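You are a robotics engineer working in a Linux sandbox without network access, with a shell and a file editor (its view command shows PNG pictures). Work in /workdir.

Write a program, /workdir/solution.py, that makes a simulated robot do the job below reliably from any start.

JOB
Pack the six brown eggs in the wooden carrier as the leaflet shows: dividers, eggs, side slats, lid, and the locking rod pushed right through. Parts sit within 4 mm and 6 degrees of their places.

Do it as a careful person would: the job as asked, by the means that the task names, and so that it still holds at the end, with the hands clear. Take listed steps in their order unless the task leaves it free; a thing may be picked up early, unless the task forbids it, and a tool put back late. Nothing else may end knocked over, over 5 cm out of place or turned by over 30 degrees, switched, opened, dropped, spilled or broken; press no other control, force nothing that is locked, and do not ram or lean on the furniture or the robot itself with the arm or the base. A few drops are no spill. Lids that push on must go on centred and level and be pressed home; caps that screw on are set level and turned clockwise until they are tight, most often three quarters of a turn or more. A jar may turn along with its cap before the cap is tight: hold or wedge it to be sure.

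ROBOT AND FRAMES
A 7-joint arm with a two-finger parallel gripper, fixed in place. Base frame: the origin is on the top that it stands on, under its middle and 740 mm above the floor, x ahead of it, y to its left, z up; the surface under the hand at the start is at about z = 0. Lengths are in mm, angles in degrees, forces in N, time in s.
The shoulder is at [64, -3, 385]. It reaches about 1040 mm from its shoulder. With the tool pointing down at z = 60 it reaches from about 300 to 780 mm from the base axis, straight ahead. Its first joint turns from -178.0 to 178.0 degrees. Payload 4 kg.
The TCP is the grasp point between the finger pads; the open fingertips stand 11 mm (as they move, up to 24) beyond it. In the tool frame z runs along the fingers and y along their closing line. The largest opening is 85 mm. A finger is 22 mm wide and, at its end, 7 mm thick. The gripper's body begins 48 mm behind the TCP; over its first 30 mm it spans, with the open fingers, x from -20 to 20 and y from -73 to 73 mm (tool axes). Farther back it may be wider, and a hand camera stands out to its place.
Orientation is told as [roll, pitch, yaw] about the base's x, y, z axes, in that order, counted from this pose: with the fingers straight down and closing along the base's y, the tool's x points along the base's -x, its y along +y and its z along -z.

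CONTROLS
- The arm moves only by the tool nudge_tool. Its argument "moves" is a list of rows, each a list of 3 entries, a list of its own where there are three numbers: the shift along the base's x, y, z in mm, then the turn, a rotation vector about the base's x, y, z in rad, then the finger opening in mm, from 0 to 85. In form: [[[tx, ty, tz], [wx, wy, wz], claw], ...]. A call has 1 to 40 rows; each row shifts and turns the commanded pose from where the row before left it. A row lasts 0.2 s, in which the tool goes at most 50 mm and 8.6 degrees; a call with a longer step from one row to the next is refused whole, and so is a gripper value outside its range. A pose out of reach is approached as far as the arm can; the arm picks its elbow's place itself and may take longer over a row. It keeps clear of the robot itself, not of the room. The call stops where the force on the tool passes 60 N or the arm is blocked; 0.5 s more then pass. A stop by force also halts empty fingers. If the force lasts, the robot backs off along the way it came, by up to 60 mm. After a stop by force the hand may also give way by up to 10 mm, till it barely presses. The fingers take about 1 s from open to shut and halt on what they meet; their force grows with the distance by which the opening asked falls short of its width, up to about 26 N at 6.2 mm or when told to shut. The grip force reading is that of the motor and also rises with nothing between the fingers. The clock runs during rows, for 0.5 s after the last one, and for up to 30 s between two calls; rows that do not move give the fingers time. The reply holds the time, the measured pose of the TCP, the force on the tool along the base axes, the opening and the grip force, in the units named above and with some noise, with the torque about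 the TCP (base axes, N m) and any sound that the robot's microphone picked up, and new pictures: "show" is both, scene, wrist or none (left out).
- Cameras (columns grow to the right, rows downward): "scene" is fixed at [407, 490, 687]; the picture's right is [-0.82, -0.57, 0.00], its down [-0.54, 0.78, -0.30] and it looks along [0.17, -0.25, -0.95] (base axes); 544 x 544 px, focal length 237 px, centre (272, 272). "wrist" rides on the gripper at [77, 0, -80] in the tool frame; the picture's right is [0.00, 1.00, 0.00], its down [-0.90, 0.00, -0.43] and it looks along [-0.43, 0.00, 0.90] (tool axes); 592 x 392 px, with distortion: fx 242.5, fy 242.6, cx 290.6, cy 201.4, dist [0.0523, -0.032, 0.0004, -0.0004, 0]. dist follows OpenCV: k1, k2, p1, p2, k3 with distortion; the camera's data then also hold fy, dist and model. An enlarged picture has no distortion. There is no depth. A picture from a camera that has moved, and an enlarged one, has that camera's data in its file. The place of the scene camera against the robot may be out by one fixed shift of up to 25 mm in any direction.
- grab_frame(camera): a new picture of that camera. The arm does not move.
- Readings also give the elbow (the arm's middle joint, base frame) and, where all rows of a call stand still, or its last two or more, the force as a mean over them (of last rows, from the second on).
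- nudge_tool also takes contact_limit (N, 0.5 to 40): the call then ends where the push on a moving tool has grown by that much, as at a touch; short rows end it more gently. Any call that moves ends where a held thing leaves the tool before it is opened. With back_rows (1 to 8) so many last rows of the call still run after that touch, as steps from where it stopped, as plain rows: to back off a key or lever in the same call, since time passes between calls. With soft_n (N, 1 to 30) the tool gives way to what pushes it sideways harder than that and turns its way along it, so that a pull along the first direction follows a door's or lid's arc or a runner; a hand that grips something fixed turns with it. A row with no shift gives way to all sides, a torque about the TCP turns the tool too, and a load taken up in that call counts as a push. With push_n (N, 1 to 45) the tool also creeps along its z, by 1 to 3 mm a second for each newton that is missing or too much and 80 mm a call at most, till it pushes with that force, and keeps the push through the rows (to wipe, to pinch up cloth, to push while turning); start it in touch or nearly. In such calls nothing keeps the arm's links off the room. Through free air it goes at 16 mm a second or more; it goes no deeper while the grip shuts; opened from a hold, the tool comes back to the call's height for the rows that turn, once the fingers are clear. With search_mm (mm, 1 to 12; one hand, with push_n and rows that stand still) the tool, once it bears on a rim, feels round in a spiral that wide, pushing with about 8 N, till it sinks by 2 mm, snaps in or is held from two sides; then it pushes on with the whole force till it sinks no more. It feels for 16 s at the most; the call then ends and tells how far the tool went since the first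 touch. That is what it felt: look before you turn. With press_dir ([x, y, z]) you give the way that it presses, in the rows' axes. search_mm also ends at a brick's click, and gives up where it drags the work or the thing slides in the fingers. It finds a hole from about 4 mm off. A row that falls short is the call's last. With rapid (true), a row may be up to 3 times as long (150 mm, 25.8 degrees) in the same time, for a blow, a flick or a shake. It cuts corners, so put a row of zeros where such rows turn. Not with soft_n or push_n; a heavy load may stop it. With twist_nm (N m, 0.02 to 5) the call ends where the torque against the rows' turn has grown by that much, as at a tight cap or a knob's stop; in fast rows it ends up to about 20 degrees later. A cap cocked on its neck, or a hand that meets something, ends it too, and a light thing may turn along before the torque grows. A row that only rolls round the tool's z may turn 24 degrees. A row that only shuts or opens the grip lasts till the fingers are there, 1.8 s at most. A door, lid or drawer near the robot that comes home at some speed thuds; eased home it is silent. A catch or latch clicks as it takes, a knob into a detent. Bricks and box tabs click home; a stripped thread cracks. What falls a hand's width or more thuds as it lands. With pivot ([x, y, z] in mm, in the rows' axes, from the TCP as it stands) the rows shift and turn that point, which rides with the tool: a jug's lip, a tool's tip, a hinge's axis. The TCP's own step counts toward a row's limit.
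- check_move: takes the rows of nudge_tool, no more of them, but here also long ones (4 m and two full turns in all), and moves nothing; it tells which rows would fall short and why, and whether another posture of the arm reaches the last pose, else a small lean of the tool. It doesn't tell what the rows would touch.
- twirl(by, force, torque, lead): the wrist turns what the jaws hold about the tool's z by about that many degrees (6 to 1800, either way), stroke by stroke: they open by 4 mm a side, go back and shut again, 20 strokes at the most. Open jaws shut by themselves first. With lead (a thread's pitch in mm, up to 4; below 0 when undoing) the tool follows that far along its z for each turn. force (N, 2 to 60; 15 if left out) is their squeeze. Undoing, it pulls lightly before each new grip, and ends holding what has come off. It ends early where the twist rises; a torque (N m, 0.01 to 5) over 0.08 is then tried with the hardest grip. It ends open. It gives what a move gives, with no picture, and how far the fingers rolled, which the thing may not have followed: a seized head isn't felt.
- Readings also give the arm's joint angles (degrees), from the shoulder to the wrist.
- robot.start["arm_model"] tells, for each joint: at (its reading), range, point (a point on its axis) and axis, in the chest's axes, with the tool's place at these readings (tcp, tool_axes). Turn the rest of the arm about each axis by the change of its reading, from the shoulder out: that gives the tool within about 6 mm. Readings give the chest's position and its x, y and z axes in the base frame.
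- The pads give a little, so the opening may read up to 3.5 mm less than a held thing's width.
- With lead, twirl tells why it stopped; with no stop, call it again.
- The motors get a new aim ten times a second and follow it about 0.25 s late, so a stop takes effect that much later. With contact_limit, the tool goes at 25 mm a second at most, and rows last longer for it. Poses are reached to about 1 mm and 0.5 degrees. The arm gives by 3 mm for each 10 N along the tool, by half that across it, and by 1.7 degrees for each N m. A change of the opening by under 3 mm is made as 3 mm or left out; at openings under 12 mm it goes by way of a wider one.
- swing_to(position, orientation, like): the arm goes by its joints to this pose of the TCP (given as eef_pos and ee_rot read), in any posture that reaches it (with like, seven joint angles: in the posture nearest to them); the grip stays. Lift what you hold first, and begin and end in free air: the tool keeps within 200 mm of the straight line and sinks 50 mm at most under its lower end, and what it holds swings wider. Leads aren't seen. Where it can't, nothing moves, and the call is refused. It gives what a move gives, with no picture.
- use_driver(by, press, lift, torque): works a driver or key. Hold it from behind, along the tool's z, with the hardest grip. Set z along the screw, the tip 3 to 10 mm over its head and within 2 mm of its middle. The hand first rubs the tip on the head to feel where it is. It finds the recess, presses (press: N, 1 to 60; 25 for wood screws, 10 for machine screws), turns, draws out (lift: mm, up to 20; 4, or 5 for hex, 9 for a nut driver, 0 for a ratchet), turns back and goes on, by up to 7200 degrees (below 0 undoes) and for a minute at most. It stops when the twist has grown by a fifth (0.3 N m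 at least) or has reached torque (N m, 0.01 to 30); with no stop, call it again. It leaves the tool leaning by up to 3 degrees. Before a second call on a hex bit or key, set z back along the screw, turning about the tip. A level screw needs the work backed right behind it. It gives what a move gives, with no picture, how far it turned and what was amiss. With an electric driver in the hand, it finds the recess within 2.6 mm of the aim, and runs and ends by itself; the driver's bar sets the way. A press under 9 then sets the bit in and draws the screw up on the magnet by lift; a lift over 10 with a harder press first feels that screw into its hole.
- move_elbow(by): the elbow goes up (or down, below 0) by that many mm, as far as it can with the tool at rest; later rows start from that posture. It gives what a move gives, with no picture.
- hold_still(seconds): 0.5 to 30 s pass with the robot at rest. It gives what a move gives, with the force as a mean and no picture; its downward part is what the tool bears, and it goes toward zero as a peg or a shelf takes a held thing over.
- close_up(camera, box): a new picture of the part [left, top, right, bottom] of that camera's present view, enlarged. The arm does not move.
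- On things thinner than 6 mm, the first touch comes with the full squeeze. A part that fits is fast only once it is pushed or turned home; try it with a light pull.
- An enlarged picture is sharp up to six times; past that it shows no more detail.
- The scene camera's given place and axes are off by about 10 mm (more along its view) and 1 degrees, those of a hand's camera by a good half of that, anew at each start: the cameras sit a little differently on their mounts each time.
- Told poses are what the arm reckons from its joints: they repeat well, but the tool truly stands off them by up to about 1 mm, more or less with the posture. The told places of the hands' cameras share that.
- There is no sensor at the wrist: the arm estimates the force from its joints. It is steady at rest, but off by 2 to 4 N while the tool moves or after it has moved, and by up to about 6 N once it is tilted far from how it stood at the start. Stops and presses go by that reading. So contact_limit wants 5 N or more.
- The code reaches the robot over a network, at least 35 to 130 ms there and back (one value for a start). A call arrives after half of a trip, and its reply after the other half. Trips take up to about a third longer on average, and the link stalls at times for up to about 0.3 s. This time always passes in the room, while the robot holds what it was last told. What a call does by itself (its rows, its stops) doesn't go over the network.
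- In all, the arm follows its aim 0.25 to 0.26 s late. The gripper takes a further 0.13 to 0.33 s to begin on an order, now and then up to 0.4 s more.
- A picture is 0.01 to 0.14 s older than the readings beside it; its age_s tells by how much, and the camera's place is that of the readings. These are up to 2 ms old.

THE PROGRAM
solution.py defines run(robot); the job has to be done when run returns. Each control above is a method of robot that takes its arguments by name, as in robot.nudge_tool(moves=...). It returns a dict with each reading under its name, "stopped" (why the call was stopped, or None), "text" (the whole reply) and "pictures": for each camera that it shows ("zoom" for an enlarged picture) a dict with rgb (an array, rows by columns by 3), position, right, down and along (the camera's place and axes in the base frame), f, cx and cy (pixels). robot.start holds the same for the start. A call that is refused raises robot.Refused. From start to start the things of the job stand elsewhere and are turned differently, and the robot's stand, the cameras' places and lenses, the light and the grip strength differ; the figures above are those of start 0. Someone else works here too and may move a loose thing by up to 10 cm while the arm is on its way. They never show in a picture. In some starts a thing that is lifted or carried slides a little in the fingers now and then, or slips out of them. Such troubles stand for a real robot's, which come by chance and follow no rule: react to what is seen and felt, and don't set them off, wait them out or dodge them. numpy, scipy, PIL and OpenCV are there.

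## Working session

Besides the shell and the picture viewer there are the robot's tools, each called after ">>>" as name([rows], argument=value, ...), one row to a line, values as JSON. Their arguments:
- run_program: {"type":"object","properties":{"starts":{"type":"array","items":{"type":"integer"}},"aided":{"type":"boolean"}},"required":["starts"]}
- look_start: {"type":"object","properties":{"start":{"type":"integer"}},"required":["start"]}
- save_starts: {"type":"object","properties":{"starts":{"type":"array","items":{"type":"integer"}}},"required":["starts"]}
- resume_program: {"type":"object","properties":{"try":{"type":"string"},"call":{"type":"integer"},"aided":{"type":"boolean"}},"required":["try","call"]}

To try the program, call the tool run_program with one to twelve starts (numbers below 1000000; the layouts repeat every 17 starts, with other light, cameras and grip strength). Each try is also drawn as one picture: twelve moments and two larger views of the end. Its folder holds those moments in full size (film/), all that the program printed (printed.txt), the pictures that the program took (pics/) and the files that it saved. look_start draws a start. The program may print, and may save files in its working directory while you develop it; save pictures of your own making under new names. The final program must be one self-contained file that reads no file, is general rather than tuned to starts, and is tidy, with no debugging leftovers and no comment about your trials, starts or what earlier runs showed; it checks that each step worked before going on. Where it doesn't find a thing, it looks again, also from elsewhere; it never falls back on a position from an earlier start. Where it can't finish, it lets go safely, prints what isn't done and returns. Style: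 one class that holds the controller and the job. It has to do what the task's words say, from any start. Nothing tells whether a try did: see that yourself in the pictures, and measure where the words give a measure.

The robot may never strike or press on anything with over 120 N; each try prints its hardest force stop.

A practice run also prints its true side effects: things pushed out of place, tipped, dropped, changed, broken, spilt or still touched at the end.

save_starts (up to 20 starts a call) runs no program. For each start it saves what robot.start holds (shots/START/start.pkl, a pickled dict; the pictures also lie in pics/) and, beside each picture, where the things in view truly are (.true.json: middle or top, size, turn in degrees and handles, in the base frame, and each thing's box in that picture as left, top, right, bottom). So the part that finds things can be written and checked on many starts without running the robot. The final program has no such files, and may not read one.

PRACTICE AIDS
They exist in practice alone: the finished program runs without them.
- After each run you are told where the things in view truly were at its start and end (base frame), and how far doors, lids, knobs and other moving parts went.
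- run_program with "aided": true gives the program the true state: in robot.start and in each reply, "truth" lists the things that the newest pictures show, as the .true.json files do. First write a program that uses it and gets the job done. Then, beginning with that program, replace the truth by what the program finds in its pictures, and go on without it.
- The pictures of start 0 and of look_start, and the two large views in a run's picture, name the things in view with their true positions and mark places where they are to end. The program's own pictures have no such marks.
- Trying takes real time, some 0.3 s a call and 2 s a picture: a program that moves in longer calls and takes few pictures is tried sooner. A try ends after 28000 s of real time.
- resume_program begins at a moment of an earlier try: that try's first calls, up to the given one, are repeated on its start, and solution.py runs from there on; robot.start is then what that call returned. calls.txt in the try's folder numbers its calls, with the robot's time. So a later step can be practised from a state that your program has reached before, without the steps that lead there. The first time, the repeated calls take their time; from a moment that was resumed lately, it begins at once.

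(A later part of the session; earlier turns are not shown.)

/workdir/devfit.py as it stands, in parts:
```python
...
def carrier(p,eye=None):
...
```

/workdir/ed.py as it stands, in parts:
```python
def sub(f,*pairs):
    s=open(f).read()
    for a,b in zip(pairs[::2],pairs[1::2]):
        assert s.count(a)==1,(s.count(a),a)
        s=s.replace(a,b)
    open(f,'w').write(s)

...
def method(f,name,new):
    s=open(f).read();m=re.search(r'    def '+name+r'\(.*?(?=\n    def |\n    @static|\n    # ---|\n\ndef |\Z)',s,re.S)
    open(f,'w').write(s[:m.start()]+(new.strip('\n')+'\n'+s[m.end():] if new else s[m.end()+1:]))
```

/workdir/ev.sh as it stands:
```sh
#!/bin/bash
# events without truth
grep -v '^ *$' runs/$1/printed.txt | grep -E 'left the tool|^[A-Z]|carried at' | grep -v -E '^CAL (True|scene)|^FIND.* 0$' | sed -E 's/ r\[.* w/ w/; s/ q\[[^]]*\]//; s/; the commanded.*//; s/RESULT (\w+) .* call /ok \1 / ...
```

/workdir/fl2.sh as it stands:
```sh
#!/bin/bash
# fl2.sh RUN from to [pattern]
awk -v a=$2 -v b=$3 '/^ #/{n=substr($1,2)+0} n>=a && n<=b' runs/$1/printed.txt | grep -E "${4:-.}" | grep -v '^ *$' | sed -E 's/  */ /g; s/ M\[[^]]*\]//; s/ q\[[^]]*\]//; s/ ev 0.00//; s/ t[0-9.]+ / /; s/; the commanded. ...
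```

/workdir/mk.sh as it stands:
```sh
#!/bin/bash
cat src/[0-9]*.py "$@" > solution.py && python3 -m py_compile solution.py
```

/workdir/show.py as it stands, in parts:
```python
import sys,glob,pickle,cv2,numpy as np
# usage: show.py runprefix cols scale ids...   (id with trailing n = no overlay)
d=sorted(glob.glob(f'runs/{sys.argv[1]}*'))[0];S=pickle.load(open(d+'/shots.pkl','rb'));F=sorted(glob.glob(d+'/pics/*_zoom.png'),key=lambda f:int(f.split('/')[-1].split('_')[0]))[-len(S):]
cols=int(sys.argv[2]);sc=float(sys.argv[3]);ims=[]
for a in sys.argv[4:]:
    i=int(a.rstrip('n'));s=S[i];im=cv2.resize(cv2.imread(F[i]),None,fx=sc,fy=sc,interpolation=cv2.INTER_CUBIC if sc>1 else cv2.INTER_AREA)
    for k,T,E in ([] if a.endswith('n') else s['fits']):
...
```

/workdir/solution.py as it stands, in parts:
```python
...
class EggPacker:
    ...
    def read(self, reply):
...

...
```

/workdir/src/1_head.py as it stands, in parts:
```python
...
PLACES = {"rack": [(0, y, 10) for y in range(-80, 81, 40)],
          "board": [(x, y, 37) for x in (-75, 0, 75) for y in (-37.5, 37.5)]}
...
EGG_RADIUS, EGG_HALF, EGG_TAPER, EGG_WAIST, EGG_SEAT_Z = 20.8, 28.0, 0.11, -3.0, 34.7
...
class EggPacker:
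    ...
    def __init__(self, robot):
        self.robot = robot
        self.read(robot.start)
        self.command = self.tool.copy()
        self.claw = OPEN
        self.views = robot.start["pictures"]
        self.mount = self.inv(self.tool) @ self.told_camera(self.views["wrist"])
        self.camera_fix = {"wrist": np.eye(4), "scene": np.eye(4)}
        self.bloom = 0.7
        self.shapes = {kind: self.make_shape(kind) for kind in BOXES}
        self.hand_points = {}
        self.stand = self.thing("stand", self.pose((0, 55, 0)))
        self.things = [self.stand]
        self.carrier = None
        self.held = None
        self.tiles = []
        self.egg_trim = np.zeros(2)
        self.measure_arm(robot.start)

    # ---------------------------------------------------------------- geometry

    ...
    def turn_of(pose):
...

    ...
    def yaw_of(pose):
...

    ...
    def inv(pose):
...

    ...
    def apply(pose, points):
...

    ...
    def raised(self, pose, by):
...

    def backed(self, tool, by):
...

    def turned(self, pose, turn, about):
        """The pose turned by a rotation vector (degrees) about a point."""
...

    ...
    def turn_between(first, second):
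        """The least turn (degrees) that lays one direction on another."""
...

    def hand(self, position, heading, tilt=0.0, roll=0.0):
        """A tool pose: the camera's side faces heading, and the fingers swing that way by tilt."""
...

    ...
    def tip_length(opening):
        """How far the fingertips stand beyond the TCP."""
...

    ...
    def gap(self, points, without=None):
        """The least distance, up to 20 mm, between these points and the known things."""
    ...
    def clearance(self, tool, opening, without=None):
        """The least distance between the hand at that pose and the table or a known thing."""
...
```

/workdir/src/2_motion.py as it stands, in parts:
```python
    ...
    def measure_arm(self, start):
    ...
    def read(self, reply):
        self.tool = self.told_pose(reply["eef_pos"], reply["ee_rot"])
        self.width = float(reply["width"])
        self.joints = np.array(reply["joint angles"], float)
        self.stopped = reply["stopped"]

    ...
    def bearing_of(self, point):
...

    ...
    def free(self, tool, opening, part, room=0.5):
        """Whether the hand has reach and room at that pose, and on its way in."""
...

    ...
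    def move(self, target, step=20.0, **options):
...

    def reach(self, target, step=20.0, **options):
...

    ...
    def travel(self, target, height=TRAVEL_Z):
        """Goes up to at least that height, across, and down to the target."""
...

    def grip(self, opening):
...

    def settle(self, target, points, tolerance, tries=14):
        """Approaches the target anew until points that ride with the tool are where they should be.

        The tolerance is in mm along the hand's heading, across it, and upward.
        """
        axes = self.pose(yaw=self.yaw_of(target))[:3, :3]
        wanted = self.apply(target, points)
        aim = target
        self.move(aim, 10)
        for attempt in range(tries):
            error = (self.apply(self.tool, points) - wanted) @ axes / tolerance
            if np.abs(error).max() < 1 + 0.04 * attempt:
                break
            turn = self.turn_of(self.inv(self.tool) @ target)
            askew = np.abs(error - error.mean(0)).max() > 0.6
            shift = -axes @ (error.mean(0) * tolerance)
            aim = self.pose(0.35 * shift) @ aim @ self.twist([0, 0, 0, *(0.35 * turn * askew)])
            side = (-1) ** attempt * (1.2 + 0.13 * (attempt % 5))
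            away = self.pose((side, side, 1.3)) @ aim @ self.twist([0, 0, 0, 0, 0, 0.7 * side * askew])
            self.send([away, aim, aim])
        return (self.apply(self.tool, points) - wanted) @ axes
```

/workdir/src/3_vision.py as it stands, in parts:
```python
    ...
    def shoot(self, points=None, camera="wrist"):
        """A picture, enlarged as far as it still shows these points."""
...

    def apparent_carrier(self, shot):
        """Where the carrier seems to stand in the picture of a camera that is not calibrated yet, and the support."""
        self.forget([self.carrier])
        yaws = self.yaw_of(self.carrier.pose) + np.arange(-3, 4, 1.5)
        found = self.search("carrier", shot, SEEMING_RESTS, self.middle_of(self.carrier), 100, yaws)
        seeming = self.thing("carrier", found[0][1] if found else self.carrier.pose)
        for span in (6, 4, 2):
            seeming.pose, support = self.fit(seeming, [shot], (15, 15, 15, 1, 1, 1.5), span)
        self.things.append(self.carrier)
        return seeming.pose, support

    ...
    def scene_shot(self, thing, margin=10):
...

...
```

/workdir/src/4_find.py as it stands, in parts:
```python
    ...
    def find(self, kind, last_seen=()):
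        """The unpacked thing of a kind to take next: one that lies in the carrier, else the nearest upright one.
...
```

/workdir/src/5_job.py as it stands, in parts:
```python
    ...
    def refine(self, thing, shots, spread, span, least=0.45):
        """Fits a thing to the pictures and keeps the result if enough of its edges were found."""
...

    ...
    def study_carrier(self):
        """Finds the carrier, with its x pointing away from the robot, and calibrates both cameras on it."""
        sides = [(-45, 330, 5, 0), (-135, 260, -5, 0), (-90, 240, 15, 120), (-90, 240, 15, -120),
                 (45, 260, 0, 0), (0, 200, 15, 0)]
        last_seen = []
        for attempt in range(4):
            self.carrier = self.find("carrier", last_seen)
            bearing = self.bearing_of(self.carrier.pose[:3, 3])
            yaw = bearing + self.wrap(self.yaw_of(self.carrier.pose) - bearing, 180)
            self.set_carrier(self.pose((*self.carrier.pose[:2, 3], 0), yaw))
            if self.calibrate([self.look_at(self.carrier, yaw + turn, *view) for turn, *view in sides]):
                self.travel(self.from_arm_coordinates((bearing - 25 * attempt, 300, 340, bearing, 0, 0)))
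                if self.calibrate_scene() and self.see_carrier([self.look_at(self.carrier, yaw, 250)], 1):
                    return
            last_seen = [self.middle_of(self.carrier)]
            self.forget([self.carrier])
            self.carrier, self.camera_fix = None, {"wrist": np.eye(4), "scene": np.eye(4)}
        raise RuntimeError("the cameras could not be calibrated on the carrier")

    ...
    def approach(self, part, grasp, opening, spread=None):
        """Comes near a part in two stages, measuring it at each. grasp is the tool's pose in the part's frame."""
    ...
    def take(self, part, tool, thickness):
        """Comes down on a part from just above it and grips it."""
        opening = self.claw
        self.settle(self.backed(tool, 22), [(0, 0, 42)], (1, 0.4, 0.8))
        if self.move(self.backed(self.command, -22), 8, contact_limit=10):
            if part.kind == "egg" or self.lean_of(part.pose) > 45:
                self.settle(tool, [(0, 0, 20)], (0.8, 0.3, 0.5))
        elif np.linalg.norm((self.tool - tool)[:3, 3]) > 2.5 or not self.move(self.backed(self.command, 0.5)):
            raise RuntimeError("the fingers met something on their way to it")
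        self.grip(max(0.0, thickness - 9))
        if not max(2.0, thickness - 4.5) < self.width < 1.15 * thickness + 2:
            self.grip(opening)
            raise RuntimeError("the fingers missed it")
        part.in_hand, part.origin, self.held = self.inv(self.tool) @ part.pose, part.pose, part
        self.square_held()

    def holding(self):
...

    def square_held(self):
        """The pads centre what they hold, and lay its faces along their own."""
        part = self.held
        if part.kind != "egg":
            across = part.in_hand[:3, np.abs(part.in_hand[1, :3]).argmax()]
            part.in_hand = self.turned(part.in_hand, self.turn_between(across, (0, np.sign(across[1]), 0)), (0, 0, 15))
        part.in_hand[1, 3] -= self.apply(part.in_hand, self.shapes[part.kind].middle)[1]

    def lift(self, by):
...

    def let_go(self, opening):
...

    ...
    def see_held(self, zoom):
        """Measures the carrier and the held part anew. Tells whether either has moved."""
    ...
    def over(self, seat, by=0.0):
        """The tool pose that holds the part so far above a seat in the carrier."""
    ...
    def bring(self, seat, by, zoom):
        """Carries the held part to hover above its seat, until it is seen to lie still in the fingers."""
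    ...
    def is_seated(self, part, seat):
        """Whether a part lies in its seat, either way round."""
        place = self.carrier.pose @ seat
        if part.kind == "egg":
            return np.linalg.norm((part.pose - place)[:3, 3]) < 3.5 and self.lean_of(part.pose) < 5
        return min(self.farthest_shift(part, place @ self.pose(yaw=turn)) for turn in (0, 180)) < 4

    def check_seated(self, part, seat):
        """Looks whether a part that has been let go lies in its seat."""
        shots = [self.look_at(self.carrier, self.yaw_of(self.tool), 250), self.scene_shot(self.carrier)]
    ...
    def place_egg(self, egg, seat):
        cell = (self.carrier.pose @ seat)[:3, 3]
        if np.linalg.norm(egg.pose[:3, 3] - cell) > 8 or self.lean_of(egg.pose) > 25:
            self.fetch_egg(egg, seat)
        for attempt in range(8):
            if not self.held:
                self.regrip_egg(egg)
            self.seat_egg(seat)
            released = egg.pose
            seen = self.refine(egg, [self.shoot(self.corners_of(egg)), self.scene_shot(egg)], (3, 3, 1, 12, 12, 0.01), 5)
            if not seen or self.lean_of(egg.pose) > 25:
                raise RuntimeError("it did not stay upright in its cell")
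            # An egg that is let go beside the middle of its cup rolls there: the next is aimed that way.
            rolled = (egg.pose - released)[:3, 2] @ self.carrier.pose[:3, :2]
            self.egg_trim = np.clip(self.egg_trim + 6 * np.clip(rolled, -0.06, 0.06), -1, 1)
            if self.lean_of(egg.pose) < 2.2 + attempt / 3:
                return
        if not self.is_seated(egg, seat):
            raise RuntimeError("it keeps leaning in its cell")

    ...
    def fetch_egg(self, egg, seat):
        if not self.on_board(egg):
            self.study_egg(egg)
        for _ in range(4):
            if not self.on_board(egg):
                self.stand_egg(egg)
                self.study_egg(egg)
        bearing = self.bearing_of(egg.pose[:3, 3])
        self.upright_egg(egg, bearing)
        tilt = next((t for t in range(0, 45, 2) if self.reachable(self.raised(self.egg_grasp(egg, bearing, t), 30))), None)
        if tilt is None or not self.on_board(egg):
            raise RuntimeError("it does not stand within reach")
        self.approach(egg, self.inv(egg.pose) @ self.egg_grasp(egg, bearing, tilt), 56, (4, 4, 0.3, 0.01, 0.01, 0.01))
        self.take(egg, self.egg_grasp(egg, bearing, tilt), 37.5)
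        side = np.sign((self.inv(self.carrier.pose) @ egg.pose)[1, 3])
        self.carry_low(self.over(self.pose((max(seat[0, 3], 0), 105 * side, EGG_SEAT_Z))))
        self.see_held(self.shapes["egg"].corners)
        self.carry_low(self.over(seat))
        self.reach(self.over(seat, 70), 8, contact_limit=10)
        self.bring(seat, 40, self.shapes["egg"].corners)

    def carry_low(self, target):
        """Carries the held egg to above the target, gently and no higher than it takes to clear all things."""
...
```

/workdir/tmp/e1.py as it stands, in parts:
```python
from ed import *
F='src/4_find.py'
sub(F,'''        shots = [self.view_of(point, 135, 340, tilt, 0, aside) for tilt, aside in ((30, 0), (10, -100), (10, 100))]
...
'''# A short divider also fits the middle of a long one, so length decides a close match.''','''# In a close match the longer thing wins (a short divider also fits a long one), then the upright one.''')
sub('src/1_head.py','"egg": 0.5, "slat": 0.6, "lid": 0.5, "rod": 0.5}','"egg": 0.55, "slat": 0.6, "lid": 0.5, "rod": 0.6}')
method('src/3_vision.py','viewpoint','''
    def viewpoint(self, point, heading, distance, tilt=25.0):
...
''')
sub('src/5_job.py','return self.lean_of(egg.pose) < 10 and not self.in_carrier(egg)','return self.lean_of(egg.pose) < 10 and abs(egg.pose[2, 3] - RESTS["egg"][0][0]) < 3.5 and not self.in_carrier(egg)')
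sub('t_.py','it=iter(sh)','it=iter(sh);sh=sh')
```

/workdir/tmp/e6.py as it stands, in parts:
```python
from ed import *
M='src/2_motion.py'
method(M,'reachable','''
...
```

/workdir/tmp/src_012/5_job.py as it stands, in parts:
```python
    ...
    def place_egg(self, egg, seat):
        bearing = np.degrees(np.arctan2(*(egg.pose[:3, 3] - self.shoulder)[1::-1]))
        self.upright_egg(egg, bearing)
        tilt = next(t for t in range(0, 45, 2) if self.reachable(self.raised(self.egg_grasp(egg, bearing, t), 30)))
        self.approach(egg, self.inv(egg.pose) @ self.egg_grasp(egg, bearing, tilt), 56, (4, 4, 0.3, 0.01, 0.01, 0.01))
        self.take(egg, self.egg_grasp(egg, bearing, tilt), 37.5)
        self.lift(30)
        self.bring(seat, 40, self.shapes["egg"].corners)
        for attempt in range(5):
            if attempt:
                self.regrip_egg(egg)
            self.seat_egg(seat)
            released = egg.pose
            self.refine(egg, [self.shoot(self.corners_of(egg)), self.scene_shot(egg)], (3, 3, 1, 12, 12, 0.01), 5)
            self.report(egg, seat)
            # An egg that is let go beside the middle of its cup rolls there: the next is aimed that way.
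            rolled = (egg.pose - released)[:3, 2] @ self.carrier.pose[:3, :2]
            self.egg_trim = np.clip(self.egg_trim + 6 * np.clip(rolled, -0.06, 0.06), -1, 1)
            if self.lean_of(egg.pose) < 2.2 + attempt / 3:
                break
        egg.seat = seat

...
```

```bash
cd /workdir && grep -h -A1 "REFUSED" runs/018_start43/printed.txt | sed -E 's/([0-9]\.[0-9])[0-9]+/\1/g; s/ F\[.*q\[/ q[/' | cut -c1-420 | head -5; python3 - <<'E'
from ed import *
H,M,F,J='src/1_head.py','src/2_motion.py','src/4_find.py','src/5_job.py'
sub(M,'''        self.width = float(reply["width"])
''','''        self.width, self.squeeze = float(reply["width"]), float(reply["grasp_force"])
''','''    def settle(''','''    def grip_gently(self):
        """Shuts the fingers by steps, until they hold an egg firmly but not hard enough to crack it."""
        while self.squeeze < 18 and self.width - self.claw < 7 and self.claw > 24:
            self.grip(self.claw - 3.1)

    def settle(''')
sub(J,'''        self.grip(max(0.0, thickness - 9))
''','''        if part.kind == "egg":
            self.grip(thickness)
            self.grip_gently()
        else:
            self.grip(max(0.0, thickness - 9))
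''','''        part = self.held
        if not self.holding():
''','''        part = self.held
        if part.kind == "egg":
            self.grip_gently()
        if not self.holding():
''','''self.carrier, self.camera_fix = None, {"wrist": np.eye(4), "scene": np.eye(4)}''','self.uncalibrate()',
'''        self.carry_low(self.over(seat))
        self.reach(self.over(seat, 70), 8, contact_limit=10)
        self.bring(seat, 40, self.shapes["egg"].corners)
''','''        self.carry_low(self.over_cup(seat))
        self.reach(self.raised(self.over_cup(seat), 40), 8, contact_limit=10)
        self.see_held(self.shapes["egg"].corners)
''','for attempt in range(4):\n            self.carrier = self.find','for attempt in range(5):\n            self.carrier = self.find')
sub(H,'''        self.camera_fix = {"wrist": np.eye(4), "scene": np.eye(4)}
        self.bloom = 0.7
''','','        self.carrier = None\n','','        self.measure_arm(robot.start)\n','        self.measure_arm(robot.start)\n        self.uncalibrate()\n')
sub('src/3_vision.py','''    def apparent_carrier(''','''    def uncalibrate(self):
        self.carrier = None
        self.camera_fix = {"wrist": np.eye(4), "scene": np.eye(4)}
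        self.bloom = 0.7

    def apparent_carrier(''')
method(J,'seat_egg','''
    def over_cup(self, seat):
        """The tool pose that sets the held egg in its cup, as upright and as low as the room for the hand allows."""
        upright = self.over(self.pose((*self.egg_trim, -0.5)) @ seat)
        centre, axes = self.apply(upright, self.held.in_hand[:3, 3]), self.carrier.pose[:3, :3]
        back = self.turn_of(self.hand((0, 0, 0), self.yaw_of(self.carrier.pose)) @ self.inv(upright)) @ axes
        shares = np.linspace(0, 1, 6)
        options = [(back * (first, second, 1), rise) for first, second, rise in product(shares, shares, (0, 1, 2, 4, 7, 11))]
        for turn, rise in sorted(options, key=lambda option: np.hypot(*option[0][:2]) + 8 * option[1]):
            tool = self.raised(self.turned(upright, axes @ turn, centre), rise)
            if all(self.clearance(self.raised(tool, by), 45, self.held) > -0.3 for by in (0, 20)):
                return tool
        raise RuntimeError("it lies too deep in the fingers")

    def seat_egg(self, seat):
        for by in (8, 2.5):
            tool = self.over_cup(seat)
            if not self.move(self.raised(tool, by), 5, contact_limit=9):
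                raise RuntimeError("it met something on its way into the cell")
            if by > 5:
                self.see_held(self.shapes["egg"].corners)
        self.settle(self.raised(tool, 2.5), [self.held.in_hand[:3, 3]], (0.3, 0.3, 0.5))
        self.move(self.raised(self.command, -2.5))
        self.let_go(45)
''')
method(J,'stand_egg','''
    def fallen_egg_grasp(self, egg):
        """A grip on a fallen egg, if there is room round its waist and from its point, and the egg's width there."""
        def cost(grip):
            tool, short = grip
            _, across, along = egg.pose[:3, 2] @ tool[:3, :3]
            return along + 2 * abs(across) + short / 20 + 0.5 * tool[2, 2]

        grips = [(self.backed(self.hand(egg.pose[:3, 3], heading, tilt), self.tip_length(41) + short), short)
                 for heading, tilt, short in product(range(0, 360, 10), range(-20, 41, 10), (-5, 3, 8, 12.5))]
        for tool, short in sorted(grips, key=cost):
            width = 2 * np.sqrt(np.interp((egg.pose[:3, 2] @ tool[:3, 1]) ** 2, (0, 1), (EGG_RADIUS ** 2, EGG_HALF ** 2)))
            if self.free(tool, width + 8, egg):
                return self.inv(egg.pose) @ tool, width * min(1, 1.09 - 0.017 * short), width + 8
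        raise RuntimeError("it lies where the fingers cannot get at it")

    def stand_egg(self, egg):
        """Takes a fallen egg, and stands it as upright as it can in a free cup of the egg board."""
        board = self.find("board")
        grasp, thickness, opening = self.fallen_egg_grasp(egg)
        self.approach(egg, grasp, opening, (3, 3, 3, 3, 3, 0.01))
        self.take(egg, egg.pose @ grasp, thickness)
        self.lift(70)
        shots = [self.shoot(self.apply(self.tool @ egg.in_hand, self.shapes["egg"].corners)), self.scene_shot(egg)]
        self.refine(egg, shots, (4, 4, 4, 15, 15, 0.01), 6)
        egg.in_hand = self.inv(self.tool) @ egg.pose
        cups = [cup for cup in self.apply(board.pose, PLACES["board"]) if self.gap(cup[None], egg) > 19]
        cups.sort(key=np.linalg.norm)
        for share, turn, cup in product(np.linspace(1, 0, 9), sorted(range(-150, 181, 30), key=abs), cups):
            pose = self.hand((0, 0, 0), self.bearing_of(cup) + turn) @ egg.in_hand
            pose[:3, 3] = cup
            tool = self.turned(pose, share * self.turn_between(pose[:3, 2], (0, 0, 1)), cup) @ self.inv(egg.in_hand)
            if self.free(tool, opening, egg, 3):
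                break
        else:
            raise RuntimeError("there is no free cup to stand it in")
        self.travel(self.raised(tool, 35))
        self.move(tool, 5, contact_limit=8)
        self.let_go(opening)
''')
sub(J,'''round its waist and from its point, and the egg's width there."""''','''round its waist and from its point; with its width and the opening."""''')
E
```

```text
REFUSED swing_to {'position': [757.6, 173.2, 195.0], 'orientation': [-10.6, 53.2, 159.4], 'like': [24.5, 51.7, 0.0, 96.8, -56.9, -30.7, 24.9 it found no way there; nothing moved
 #810 nudge t1375.0 p[757.7, 173.2, 194.7] r[-10.8, 53.2, 159.1] q[19, 52, -7, 96, 122, 34, -150]  
REFUSED swing_to {'position': [746.2, 171.8, 195.0], 'orientation': [-12.7, 65.9, 155.3], 'like': [28.8, 57.2, 0.0, 101.9, -48.4, -51.4, 11.2 it found no way there; nothing moved
 #812 nudge t1376.4 p[745.4, 172.0, 194.1] r[-12.6, 65.8, 155.6] q[23, 57, -7, 101, 132, 55, -164]  
--
```

```bash
cd /workdir && sed -i 's/sorted(range(-150, 181, 30), key=abs)/sorted(range(-120, 121, 30), key=abs)/' src/5_job.py && cat > var.py <<'E'
KINDS = ("long", "short", "egg", "slat", "lid", "rod")
ORACLE = False
SEED = 0
LOW = False
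DROPS = {}
E
./mk.sh tail.py var.py
```

```text
(no output)
```

>>> run_program(starts=[41,6,10,13,17,20], aided=true)

```text
start 41: the program ran to its end; ended at 1089 s after 676 calls; force stops 0; side effects: none; picture: runs/019_start41/film.png
truly, at the start (base frame, mm): egg carrier middle [493.0, 37.0, 64.0], turned 73.0 degrees; long divider middle [341.0, -186.0, 24.0], turned 50.0 degrees; short divider middle [402.0, -237.0, 24.0], turned 50.0 degrees; side slat middle [310.0, -160.0, 26.0], turned 50.0 degrees; short divider middle [372.0, -211.0, 24.0], turned 50.0 degrees; side slat middle [279.0, -134.0, 26.0], turned 50.0 degrees; brown egg middle [655.0, 153.0, 37.0], turned 50.0 degrees; brown egg middle [703.0, 210.0, 37.0], turned 50.0 degrees; brown egg middle [751.0, 268.0, 37.0], turned 50.0 degrees; brown egg middle [713.0, 105.0, 37.0], turned 50.0 degrees; brown egg middle [761.0, 163.0, 37.0], turned 50.0 degrees; brown egg middle [808.0, 221.0, 37.0], turned 50.0 degrees; carrier lid middle [622.0, 341.0, 15.0], turned 43.0 degrees; locking rod middle [165.0, -91.0, 28.0], turned -44.0 degrees; egg board middle [731.0, 186.0, 7.0], turned 50.0 degrees; carrier leaflet middle [297.0, 287.0, 133.0], turned 45.0 degrees
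truly, at the end (base frame, mm): egg carrier middle [493.0, 37.0, 64.0], turned 73.0 degrees; side slat middle [435.0, 54.0, 56.0], turned 73.0 degrees; carrier lid middle [494.0, 37.0, 87.0], turned 73.0 degrees; locking rod middle [492.0, 33.0, 109.0], turned 163.0 degrees; carrier leaflet middle [297.0, 287.0, 133.0], turned 45.0 degrees; slotted board middle [342.0, -186.0, 9.0], turned 50.0 degrees; egg board middle [731.0, 186.0, 7.0], turned 50.0 degrees; rod rest middle [164.0, -92.0, 15.0], turned 46.0 degrees

start 6: the program ran to its end; ended at 1262 s after 735 calls; force stops 0; side effects: none; picture: runs/019_start6/film.png
truly, at the start (base frame, mm): egg carrier middle [486.0, 70.0, 64.0], turned 47.0 degrees; long divider middle [350.0, -117.0, 24.0], turned 25.0 degrees; short divider middle [384.0, -189.0, 24.0], turned 25.0 degrees; side slat middle [333.0, -81.0, 26.0], turned 25.0 degrees; short divider middle [367.0, -153.0, 24.0], turned 25.0 degrees; side slat middle [316.0, -45.0, 26.0], turned 25.0 degrees; brown egg middle [673.0, 204.0, 37.0], turned 47.0 degrees; brown egg middle [724.0, 259.0, 37.0], turned 47.0 degrees; brown egg middle [776.0, 314.0, 37.0], turned 47.0 degrees; brown egg middle [728.0, 153.0, 37.0], turned 47.0 degrees; brown egg middle [779.0, 208.0, 37.0], turned 47.0 degrees; brown egg middle [830.0, 262.0, 37.0], turned 47.0 degrees; carrier lid middle [563.0, 315.0, 15.0], turned 50.0 degrees; locking rod middle [237.0, 13.0, 28.0], turned -30.0 degrees; carrier leaflet middle [291.0, 348.0, 133.0], turned 44.0 degrees; egg board middle [751.0, 233.0, 7.0], turned 47.0 degrees
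truly, at the end (base frame, mm): egg carrier middle [485.0, 70.0, 64.0], turned 47.0 degrees; side slat middle [529.0, 30.0, 56.0], turned 47.0 degrees; carrier lid middle [485.0, 69.0, 87.0], turned 47.0 degrees; locking rod middle [482.0, 67.0, 109.0], turned 137.0 degrees; carrier leaflet middle [291.0, 348.0, 133.0], turned 44.0 degrees; rod rest middle [236.0, 12.0, 15.0], turned 61.0 degrees; slotted board middle [351.0, -119.0, 9.0], turned 25.0 degrees; egg board middle [751.0, 233.0, 7.0], turned 47.0 degrees

start 10: the program ran to its end; ended at 1181 s after 714 calls; force stops 0; side effects: none; picture: runs/019_start10/film.png
truly, at the start (base frame, mm): egg carrier middle [488.0, 32.0, 64.0], turned 47.0 degrees; long divider middle [332.0, -226.0, 24.0], turned 44.0 degrees; short divider middle [388.0, -283.0, 24.0], turned 44.0 degrees; side slat middle [304.0, -197.0, 26.0], turned 44.0 degrees; short divider middle [360.0, -254.0, 24.0], turned 44.0 degrees; side slat middle [276.0, -169.0, 26.0], turned 44.0 degrees; brown egg middle [692.0, 107.0, 37.0], turned 45.0 degrees; brown egg middle [745.0, 160.0, 37.0], turned 45.0 degrees; brown egg middle [798.0, 212.0, 37.0], turned 45.0 degrees; brown egg middle [745.0, 53.0, 37.0], turned 45.0 degrees; brown egg middle [798.0, 106.0, 37.0], turned 45.0 degrees; brown egg middle [851.0, 159.0, 37.0], turned 45.0 degrees; carrier lid middle [685.0, 340.0, 15.0], turned 53.0 degrees; locking rod middle [227.0, -60.0, 28.0], turned -21.0 degrees; carrier leaflet middle [386.0, 352.0, 133.0], turned 50.0 degrees; egg board middle [771.0, 133.0, 7.0], turned 45.0 degrees
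truly, at the end (base frame, mm): egg carrier middle [490.0, 32.0, 64.0], turned 47.0 degrees; side slat middle [446.0, 73.0, 56.0], turned 47.0 degrees; carrier lid middle [490.0, 31.0, 87.0], turned 47.0 degrees; locking rod middle [487.0, 29.0, 109.0], turned 137.0 degrees; carrier leaflet middle [386.0, 352.0, 133.0], turned 50.0 degrees; rod rest middle [226.0, -61.0, 15.0], turned 69.0 degrees; slotted board middle [332.0, -226.0, 9.0], turned 44.0 degrees; egg board middle [771.0, 133.0, 7.0], turned 45.0 degrees

start 13: the program ran to its end; ended at 1163 s after 728 calls; force stops 0; side effects: none; picture: runs/019_start13/film.png
truly, at the start (base frame, mm): egg carrier middle [487.0, 74.0, 64.0], turned 68.0 degrees; long divider middle [300.0, -199.0, 24.0], turned 43.0 degrees; short divider middle [354.0, -258.0, 24.0], turned 43.0 degrees; side slat middle [273.0, -169.0, 26.0], turned 43.0 degrees; short divider middle [327.0, -228.0, 24.0], turned 43.0 degrees; side slat middle [246.0, -140.0, 26.0], turned 43.0 degrees; brown egg middle [665.0, 166.0, 37.0], turned 55.0 degrees; brown egg middle [708.0, 227.0, 37.0], turned 55.0 degrees; brown egg middle [752.0, 288.0, 37.0], turned 55.0 degrees; brown egg middle [726.0, 122.0, 37.0], turned 55.0 degrees; brown egg middle [770.0, 184.0, 37.0], turned 55.0 degrees; brown egg middle [813.0, 245.0, 37.0], turned 55.0 degrees; carrier lid middle [604.0, 343.0, 15.0], turned 42.0 degrees; locking rod middle [225.0, 14.0, 28.0], turned -48.0 degrees; carrier leaflet middle [281.0, 326.0, 133.0], turned 48.0 degrees; rod rest middle [224.0, 14.0, 15.0], turned 42.0 degrees
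truly, at the end (base frame, mm): egg carrier middle [487.0, 75.0, 64.0], turned 68.0 degrees; carrier lid middle [487.0, 75.0, 87.0], turned 68.0 degrees; locking rod middle [486.0, 71.0, 109.0], turned 158.0 degrees; carrier leaflet middle [281.0, 326.0, 133.0], turned 48.0 degrees; rod rest middle [224.0, 14.0, 15.0], turned 42.0 degrees; egg board middle [739.0, 205.0, 7.0], turned 55.0 degrees; slotted board middle [301.0, -200.0, 9.0], turned 42.0 degrees

start 17: the program ran to its end; ended at 1162 s after 785 calls; force stops 0; side effects: none; picture: runs/019_start17/film.png
truly, at the start (base frame, mm): egg carrier middle [544.0, 84.0, 64.0], turned 24.0 degrees; long divider middle [366.0, -116.0, 24.0], turned 66.0 degrees; short divider middle [439.0, -148.0, 24.0], turned 66.0 degrees; side slat middle [329.0, -99.0, 26.0], turned 66.0 degrees; short divider middle [403.0, -132.0, 24.0], turned 66.0 degrees; side slat middle [293.0, -83.0, 26.0], turned 66.0 degrees; brown egg middle [672.0, 210.0, 37.0], turned 47.0 degrees; brown egg middle [723.0, 265.0, 37.0], turned 47.0 degrees; brown egg middle [774.0, 320.0, 37.0], turned 47.0 degrees; brown egg middle [726.0, 159.0, 37.0], turned 47.0 degrees; brown egg middle [778.0, 214.0, 37.0], turned 47.0 degrees; brown egg middle [829.0, 269.0, 37.0], turned 47.0 degrees; carrier lid middle [623.0, 415.0, 15.0], turned 21.0 degrees; locking rod middle [292.0, 65.0, 28.0], turned -44.0 degrees; carrier leaflet middle [278.0, 243.0, 133.0], turned 45.0 degrees; rod rest middle [291.0, 64.0, 15.0], turned 46.0 degrees
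truly, at the end (base frame, mm): egg carrier middle [546.0, 84.0, 64.0], turned 25.0 degrees; long divider middle [547.0, 84.0, 26.0], turned 25.0 degrees; short divider middle [573.0, 96.0, 26.0], turned -65.0 degrees; side slat middle [329.0, -99.0, 26.0], turned 66.0 degrees; short divider middle [520.0, 72.0, 26.0], turned -65.0 degrees; side slat middle [293.0, -83.0, 26.0], turned 66.0 degrees; brown egg middle [505.0, 33.0, 35.0], turned 51.0 degrees; brown egg middle [557.0, 58.0, 35.0], turned 49.0 degrees; brown egg middle [610.0, 82.0, 35.0], turned 47.0 degrees; brown egg middle [481.0, 85.0, 35.0], turned 58.0 degrees; brown egg middle [533.0, 110.0, 35.0], turned 54.0 degrees; brown egg middle [586.0, 134.0, 35.0], turned 54.0 degrees; carrier lid middle [623.0, 415.0, 15.0], turned 21.0 degrees; locking rod middle [292.0, 65.0, 28.0], turned -44.0 degrees; rod rest middle [291.0, 64.0, 15.0], turned 46.0 degrees; slotted board middle [366.0, -116.0, 9.0], turned 66.0 degrees

start 20: the program ran to its end; ended at 1721 s after 1082 calls; force stops 0; side effects: none; picture: runs/019_start20/film.png
truly, at the start (base frame, mm): egg carrier middle [507.0, 86.0, 64.0], turned 52.0 degrees; long divider middle [378.0, -115.0, 24.0], turned 32.0 degrees; short divider middle [421.0, -183.0, 24.0], turned 32.0 degrees; side slat middle [357.0, -81.0, 26.0], turned 32.0 degrees; short divider middle [400.0, -149.0, 24.0], turned 32.0 degrees; side slat middle [335.0, -48.0, 26.0], turned 32.0 degrees; brown egg middle [685.0, 176.0, 37.0], turned 48.0 degrees; brown egg middle [735.0, 232.0, 37.0], turned 48.0 degrees; brown egg middle [786.0, 287.0, 37.0], turned 48.0 degrees; brown egg middle [740.0, 126.0, 37.0], turned 48.0 degrees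; brown egg middle [791.0, 181.0, 37.0], turned 48.0 degrees; brown egg middle [841.0, 236.0, 37.0], turned 48.0 degrees; carrier lid middle [656.0, 356.0, 15.0], turned 44.0 degrees; locking rod middle [232.0, 16.0, 28.0], turned -56.0 degrees; slotted board middle [378.0, -115.0, 9.0], turned 32.0 degrees
truly, at the end (base frame, mm): egg carrier middle [507.0, 86.0, 64.0], turned 52.0 degrees; side slat middle [460.0, 123.0, 56.0], turned 52.0 degrees; carrier lid middle [507.0, 87.0, 87.0], turned 52.0 degrees; locking rod middle [504.0, 83.0, 109.0], turned 142.0 degrees; carrier leaflet middle [316.0, 354.0, 133.0], turned 45.0 degrees; slotted board middle [379.0, -115.0, 9.0], turned 32.0 degrees; rod rest middle [230.0, 16.0, 15.0], turned 34.0 degrees; egg board middle [762.0, 206.0, 7.0], turned 48.0 degrees
```

```bash
cd /workdir; for s in 41 6 10 13 17 20; do ./ev.sh 019_start$s 2500 | sed 's/@13[45]|//g'; done
```

```text
SURVEY 0|ok long 94|ok short 127|ok short 164|ok egg 228|ok egg 270|ok egg 312|ok egg 351|ok egg 429|ok egg 467|ok slat 508|ok slat 547|ok lid 591|ok rod 675|The carrier is packed and locked.|

SURVEY 0| #82 nudge t185.1 p[348.0, -117.8, 157.2] w0.0 g29.1 stopped in row 4: the held thing left the tool|T:long divider: the arm was stopped on its way (stopped in row 4: the held thing left the tool|FIND long 4|LAY_ON_POST 137|ok long 207|ok short 243|ok short 282|ok egg 320|ok egg 357|ok egg 398|ok egg 460|ok egg 517|ok egg 557|ok slat 597|ok slat 635|ok lid 669|ok rod 734|The carrier is packed and locked.|

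SURVEY 0|ok long 106|ok short 141|ok short 179|ok egg 228|ok egg 265|ok egg 328|ok egg 367|ok egg 408|ok egg 470|ok slat 509|ok slat 551| #573 nudge t899.8 p[685.4, 341.0, 134.5] w7.5 g0.2 stopped in row 4: the held thing left the tool|T:lid: the arm was stopped on its way (stopped in row 4: the held thing left the tool|FIND lid 4|ok lid 649|ok rod 713|The carrier is packed and locked.|

SURVEY 0|ok long 101|ok short 136|ok short 174|ok egg 249| #263 nudge t457.1 p[727.3, 122.7, 84.7] w34.8 g0.0 stopped in row 3: the held thing left the tool|T:egg: the arm did not get to [727. 123. 135.] (stopped in row 3: the held thing left the tool|FIND egg 8| #315 nudge t589.3 p[727.0, 122.5, 66.3] w35.6 g5.0 stopped in row 3: the held thing left the tool|ok egg 341|ok egg 379|ok egg 418|ok egg 474|ok egg 533|ok slat 575|ok slat 616|ok lid 650|ok rod 727|The carrier is packed and locked.|

SURVEY 0|ok long 105|ok short 146|ok short 182|ok egg 246|ok egg 307|ok egg 344|ok egg 381|ok egg 480|ok egg 613|SURVEY 30|SURVEY -30|Stopped: no side slat was found. Not done: side slat, side slat, lid, locking rod.|

SURVEY 0|ok long 105|ok short 146|ok short 184|ok egg 242|ok egg 279| #324 nudge t507.2 p[528.5, 64.9, 74.9] w26.7 g6.0 stopped in row 4: the held thing left the tool|T:egg: the arm did not get to [528. 65. 73.] (stopped in row 4: the held thing left the tool|FIND egg 7| #386 nudge t649.9 p[528.7, 64.0, 66.2] w35.6 g3.6 stopped in row 3: the held thing left the tool|ok egg 401|ok egg 440|ok egg 499| #514 nudge t802.3 p[836.7, 235.3, 114.6] w30.8 g0.0 stopped in row 7: the held thing left the tool|T:egg: the arm did not get to [837. 235. 135.] (stopped in row 7: the held thing left the tool|FIND egg 4|STAND_EGG 551|STAND_EGG 592| #718 nudge t1091.5 p[520.3, 148.1, 73.2] w42.4 g0.9 stopped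 in row 3: the held thing left the tool|T:egg: the arm did not get to [520. 148. 73.] (stopped in row 3: the held thing left the tool|FIND egg 4|ok egg 794|ok slat 839|T:side slat: the arm did not get to [560. 56. 128.] (None).|FIND slat 4|LAY_ON_POST 906|ok slat 983|ok lid 1018|ok rod 1081|The carrier is packed and locked.|
```

```bash
cd /workdir; ./fl2.sh 019_start13 258 264 '#' 110;  ./fl2.sh 019_start13 313 319 '#|TRUTH' 110; ./fl2.sh 019_start20 318 326 '#|TRUTH|fit egg' 110; ./fl2.sh 019_start20 712 719 '#|TRUTH|fit egg' 110;  ./fl2.sh 019_start20 850 872 '#|TRUTH|fit slat|Troub' 130
```

```text
 #258 nudge p[726.5,123.1,87.8] r[-0.1,0.1,-169.4] F[1.8,-0.2,-1.5] w56.0 g0.0 
 #259 nudge p[726.8,122.9,66.3] r[-0.1,0.1,-169.4] F[1.3,1.3,-1.5] w56.0 g0.0 
 #260 nudge p[726.7,122.8,66.3] r[-0.1,0.1,-169.4] F[1.6,1.4,-1.8] w56.0 g0.0 
 #261 nudge p[726.7,122.8,66.3] r[-0.1,0.1,-169.4] F[1.4,1.4,-1.6] w38.0 g0.1 
 #262 nudge p[726.7,122.4,66.4] r[0.0,0.1,-169.4] F[1.3,1.3,-1.9] w35.2 g22.6 
 #263 nudge p[727.3,122.7,84.7] r[0.0,0.2,-169.4] F[1.0,0.0,-1.8] w34.8 g0.0 stopped in row 3: the held thing 
 #264 nudge p[727.7,122.7,84.6] r[0.0,0.0,-169.4] F[0.7,0.2,-0.9] w44.8 g0.1 
 #313 nudge p[726.9,122.8,66.4] r[0.0,0.0,-169.5] F[1.2,-0.2,-0.8] w56.0 g0.1 
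 #314 nudge p[726.8,123.0,66.4] r[0.0,0.0,-169.5] F[1.4,-0.4,-1.1] w38.0 g0.1 
 #315 nudge p[727.0,122.5,66.3] r[0.1,0.0,-169.6] F[1.1,-0.3,-1.2] w35.6 g5.0 stopped in row 3: the held thing
 #316 nudge p[726.9,122.6,66.1] r[0.1,0.0,-169.5] F[0.9,-0.2,-1.2] w35.6 g17.0 
 #317 nudge p[726.9,122.6,66.1] r[0.1,0.0,-169.5] F[0.8,-0.4,-1.2] w35.2 g23.3 
 #318 nudge p[727.2,122.1,135.0] r[0.1,0.0,-169.5] F[0.9,-0.1,-2.6] w35.2 g23.3 
 #319 nudge p[584.2,35.3,134.8] r[-0.9,0.3,-111.8] F[0.8,-0.2,-2.1] w35.2 g23.2 
 #318 nudge p[528.4,65.3,65.3] r[-1.7,3.7,-128.0] F[0.7,0.3,2.1] w48.9 g0.1 
 #319 nudge p[528.5,65.3,65.5] r[-1.7,3.7,-128.0] F[0.6,0.2,2.1] w48.9 g0.1 
 #320 nudge p[528.1,66.1,65.4] r[-1.7,3.7,-128.0] F[0.7,-0.5,2.0] w48.9 g0.1 
 #321 nudge p[527.9,65.6,65.6] r[-1.7,3.7,-128.0] F[0.8,0.1,1.7] w48.9 g0.0 
 #322 nudge p[527.9,65.6,65.6] r[-1.7,3.7,-128.0] F[0.8,0.3,1.5] w37.9 g0.1 
 #323 nudge p[528.3,65.8,65.9] r[-2.1,3.7,-127.9] F[0.9,-0.5,1.2] w35.6 g25.4 
 #324 nudge p[528.5,64.9,74.9] r[-1.9,3.8,-128.0] F[2.2,-1.0,2.4] w26.7 g6.0 stopped in row 4: the held thing 
 #325 nudge p[528.2,65.0,74.6] r[-2.1,3.6,-128.0] F[0.6,0.6,0.4] w36.4 g0.0 
 #326 nudge p[527.8,62.0,115.0] r[-2.1,3.6,-128.0] F[0.4,0.5,-0.5] w36.4 g0.0 
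 #713 nudge p[520.8,146.8,86.9] r[-2.8,-0.1,-128.3] F[0.2,-2.0,-0.7] w48.9 g0.1 
 #714 nudge p[520.2,147.5,65.0] r[-2.8,-0.1,-128.3] F[1.3,-1.0,0.7] w48.9 g0.0 
 #715 nudge p[520.3,147.6,65.2] r[-2.8,-0.1,-128.3] F[1.3,-1.0,0.7] w48.9 g0.0 
 #716 nudge p[520.3,147.5,65.2] r[-2.8,-0.1,-127.8] F[0.9,-1.3,0.7] w37.9 g0.0 
 #717 nudge p[520.6,147.4,65.6] r[-2.7,-0.1,-127.8] F[1.3,-1.9,3.1] w34.9 g30.8 
 #718 nudge p[520.3,148.1,73.2] r[-2.7,-0.1,-127.8] F[-0.2,-1.0,0.5] w42.4 g0.9 stopped in row 3: the held thi
 #719 nudge p[520.7,147.3,65.8] r[-2.7,-0.1,-127.8] F[-0.1,-0.9,0.9] w35.1 g0.7 
 #850 nudge p[363.5,-76.9,49.2] r[1.3,-0.1,-147.6] F[0.8,-0.8,1.4] w23.9 g0.0 
 #851 nudge p[363.4,-76.7,49.1] r[1.2,-0.1,-147.6] F[0.6,-0.5,1.5] w4.8 g38.1 
 #852 nudge p[363.6,-76.5,89.0] r[1.3,-0.1,-147.6] F[0.6,-1.0,0.7] w4.8 g38.6 
 #853 nudge p[363.3,-75.9,195.3] r[1.3,-0.1,-147.6] F[1.7,-0.3,0.3] w4.8 g38.6 
 #854 swing p[475.2,-20.4,195.4] r[0.9,0.1,-137.0] F[0.5,-0.9,0.1] w4.8 g38.0 
 #855 swing p[558.0,56.0,195.2] r[0.0,-0.1,-128.0] F[-0.4,-0.6,0.2] w4.8 g38.0 
 TRUTH side slat [554,49,172] 52.0 0
 fit slat [233,234,235] see_held sup 0.7 d[-0.1 0.2 0.4 -0.0 -0.0 -0. ] -> [552.8 49.8 157.4 51.9 -0.0 -0. ] hand [-7.9 0.2 -37.7 
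 fit slat [233,234,235] see_held sup 0.7 d[-0.2 0.2 0.7 0. -0.1 -0. ] -> [552.8 49.7 157.7 52. -0.1 -0. ] hand [-8. 0.2 -37.4 0. -
 fit slat [233,234] see_held sup 0.6 d[-0.3 0.2 0. 0. -0. -0. ] -> [552.8 49.7 157.0 52. 0.0 -0. ] hand [-8.0 0.2 -38.1 0. -0.0 -0
 #859 nudge p[558.0,55.7,118.8] r[0.0,0.0,-128.1] F[0.7,-0.5,0.1] w4.8 g37.7 
 TRUTH side slat [553,49,95] 52.0 0
 fit slat [236,237,238] see_held sup 0.7 d[0.0 0.3 0.5 0.1 -0.0 -0.0] -> [552.7 49.5 81.2 52. -0.1 -0.0] hand [-8.0 0.3 -37.6 0.1 
 fit slat [236,237,238] see_held sup 0.7 d[0.1 0.4 1.2 0.0 0.0 -0.0] -> [552.7 49.6 81.8 51.9 -0.0 -0.0] hand [-7.9 0.4 -36.9 0.0 
 fit slat [236,237] see_held sup 0.7 d[0.0 0.4 -0. 0. 0. -0. ] -> [552.6 49.6 80.6 51.9 -0.0 -0. ] hand [-8.0 0.4 -38.1 0. -0.0 -0
 #863 nudge p[559.1,55.2,115.4] r[0.2,-1.8,-128.1] F[0.6,-1.1,0.6] w4.8 g38.7 
 #864 nudge p[559.8,55.4,110.6] r[0.2,-2.0,-127.9] F[0.1,-2.3,5.8] w4.8 g37.7 
 #865 nudge p[560.2,55.7,110.5] r[0.1,-2.1,-128.0] F[-1.4,-1.3,14.6] w4.8 g37.9 
 #866 nudge p[560.3,56.4,121.2] r[0.1,-2.1,-128.0] F[0.3,-1.6,-1.0] w4.8 g37.7 
Trouble with the side slat: the arm did not get to [560. 56. 128.] (None).
 #867 nudge p[560.5,56.2,196.1] r[0.1,-2.1,-128.0] F[1.0,-1.6,0.2] w4.8 g38.1 
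 #868 swing p[467.4,-27.3,195.6] r[0.7,-1.0,-137.8] F[1.9,-0.7,0.0] w4.8 g37.8 
 #869 swing p[363.8,-76.8,194.9] r[1.6,-0.2,-147.4] F[0.9,-0.5,0.2] w4.8 g38.0 
 #870 nudge p[364.0,-76.5,139.5] r[1.5,-0.2,-147.3] F[1.0,-1.8,0.6] w4.8 g38.3 
 #871 nudge p[364.5,-76.8,59.6] r[1.6,-0.4,-147.4] F[0.2,-1.2,0.8] w4.8 g38.0 stopped in row 18: the force on the tool changed by 
 #872 nudge p[363.8,-76.5,59.8] r[1.5,0.0,-147.4] F[0.3,-1.2,-0.5] w14.8 g0.2 
```

```bash
cd /workdir && grep -E "cand.*(slat|rack)|noted (rack|slat)" runs/019_start17/printed.txt | cut -c1-260 | head -8
```

```text
  cand [19, 20, 21] rack*:0.70[366,-115,0,66,0,0] rack:0.52[402,-131,0,66,0,0] rack:0.43[439,-148,0,66,0,0] rack:0.37[313,-92,0,66,0,0] rack:0.30[433,-90,0,155,0,0] rack:0.28[392,-182,0,156,0,0] rack:0.27[267,-71,0,65,0,0] rack:0.25[337,-159,0,156,0,0] rack:0.
  noted rack [ 366.29 -115.66   -0.06   66.01   -0.01   -0.03]
  cand [19, 20, 21] long*:0.84[365,-115,9,66,0,1] short*:0.83[402,-131,10,65,0,0] short*:0.64[439,-148,9,65,0,0] short:0.63[365,-114,10,65,0,1] long:0.48[327,-105,9,66,0,-3] slat*:0.43[293,-82,9,66,0,-1] short:0.42[329,-100,9,66,0,-3] long:0.33[290,-89,9,66,0,
  cand [178, 179, 180] slat*:0.34[293,-82,9,66,0,0] slat*:0.34[293,-82,9,66,0,0] slat*:0.34[293,-82,9,66,0,0] slat:0.22[281,-109,9,66,0,0] slat:0.21[307,-50,9,66,0,0] slat:0.16[269,-136,9,66,0,0] slat:0.15[317,-27,9,66,0,0] slat*:0.06[329,-98,9,66,0,0] slat:0.
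  cand [181, 182, 183] slat*:0.34[293,-82,10,66,0,0] slat*:0.32[294,-80,10,66,0,0] slat:0.30[291,-86,10,66,0,0] slat:0.19[278,-116,10,66,0,0] slat:0.19[274,-125,10,66,0,0] slat:0.18[311,-41,10,66,0,0] slat:0.09[258,-160,10,66,0,0] slat*:0.02[329,-99,10,66,0,0]
  cand [184, 185, 186] slat*:0.29[293,-82,10,66,0,0] slat*:0.29[293,-83,10,65,0,0] slat:0.26[290,-88,10,66,0,0] slat:0.17[310,-43,10,66,0,0] slat:0.13[266,-142,10,65,0,0] slat:0.08[325,-9,10,66,0,0] slat*:0.02[329,-98,9,65,0,0] slat:0.02[335,-84,9,65,0,0] slat
  cand [196, 197, 198] slat:0.24[587,477,1,21,0,80] slat:0.24[587,477,1,21,0,77] slat:0.22[588,477,1,21,0,60] slat:0.16[558,466,1,21,0,89] slat:0.16[590,477,0,21,0,30] slat:0.13[627,494,1,21,0,89] slat:0.07[609,448,85,21,0,51] slat:0.05[592,478,13,21,0,21] sla
  cand [199, 200, 201] slat*:0.55[293,-82,11,65,0,-1] slat*:0.55[293,-82,11,65,0,-1] slat*:0.55[293,-82,11,65,0,-1] slat:0.10[295,-100,61,56,-35,95] slat:0.08[297,-86,43,65,-1,88] slat:0.07[305,-84,74,65,0,93] slat:0.07[295,-91,42,65,-2,87] slat:0.07[311,-72,7
```

```bash
cd /workdir && python3 - <<'E'
import re,glob
for f in sorted(glob.glob('runs/019*/printed.txt')):
    L=[(float(m[1]),float(m[2])) for m in re.finditer(r' w([\d.]+) g([\d.]+)',open(f).read())]
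    out=[]
    for i in range(1,len(L)-4):
        if L[i-1][0]>47 and 37<L[i][0]<39: out.append(' '.join(f'{w}/{g:.0f}' for w,g in L[i:i+5]))
    print(f[5:16],' | '.join(out[:4]))
E
grep -n "def holding" -A3 solution.py; grep -n "def grip_gently" -A5 solution.py; python3 show.py 019_start17 3 1 19n 20n 21n 178n 179n 180n
```

```text
019_start10 37.6/0 36.8/8 36.8/18 36.4/30 36.4/30 | 37.2/0 36.8/8 36.4/18 36.4/29 36.4/30 | 38.0/2 37.6/12 37.6/23 37.6/23 37.6/23 | 37.2/0 36.0/4 35.6/16 35.2/29 35.2/29
019_start13 37.2/0 36.0/5 35.6/16 35.6/24 35.6/24 | 37.6/0 35.2/2 35.2/12 34.8/22 34.8/22 | 38.0/0 35.2/23 34.8/0 44.8/0 44.8/0 | 38.0/0 35.6/5 35.6/17 35.2/23 35.2/23
019_start17 37.7/1 37.2/14 37.2/24 37.2/24 37.2/24 | 37.9/0 36.7/10 36.5/22 36.5/21 36.5/21 | 37.7/1 37.2/12 37.2/24 37.2/24 37.2/24 | 37.9/0 36.5/9 36.5/22 36.5/21 36.5/22
019_start20 37.2/1 37.2/8 36.8/22 36.8/21 36.8/21 | 37.7/0 36.8/6 36.4/21 36.4/21 36.4/21 | 37.7/0 37.2/11 37.2/22 37.2/23 37.2/22 | 37.9/0 35.6/25 26.7/6 36.4/0 36.4/0
019_start41 38.1/0 36.7/4 36.7/11 36.4/19 36.4/18 | 37.6/0 36.0/2 36.0/8 35.5/15 35.5/14 | 37.6/0 35.5/2 35.2/8 35.2/12 35.2/12 | 37.6/1 37.6/4 37.2/11 37.2/19 37.2/18
019_start6/ 38.0/0 36.8/5 36.8/16 36.5/28 36.5/29 | 37.2/0 36.8/7 36.5/17 36.5/29 36.5/28 | 37.5/0 37.2/8 36.8/20 36.8/20 36.8/20 | 38.0/0 36.8/5 36.5/16 36.5/28 36.5/29
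1059:    def holding(self):
1060-        return self.held is not None and self.width > self.claw + 1.5
1061-
1062-    def square_held(self):
460:    def grip_gently(self):
461-        """Shuts the fingers by steps, until they hold an egg firmly but not hard enough to crack it."""
462-        while self.squeeze < 18 and self.width - self.claw < 7 and self.claw > 24:
463-            self.grip(self.claw - 3.1)
464-
465-    def settle(self, target, points, tolerance, tries=14):
```

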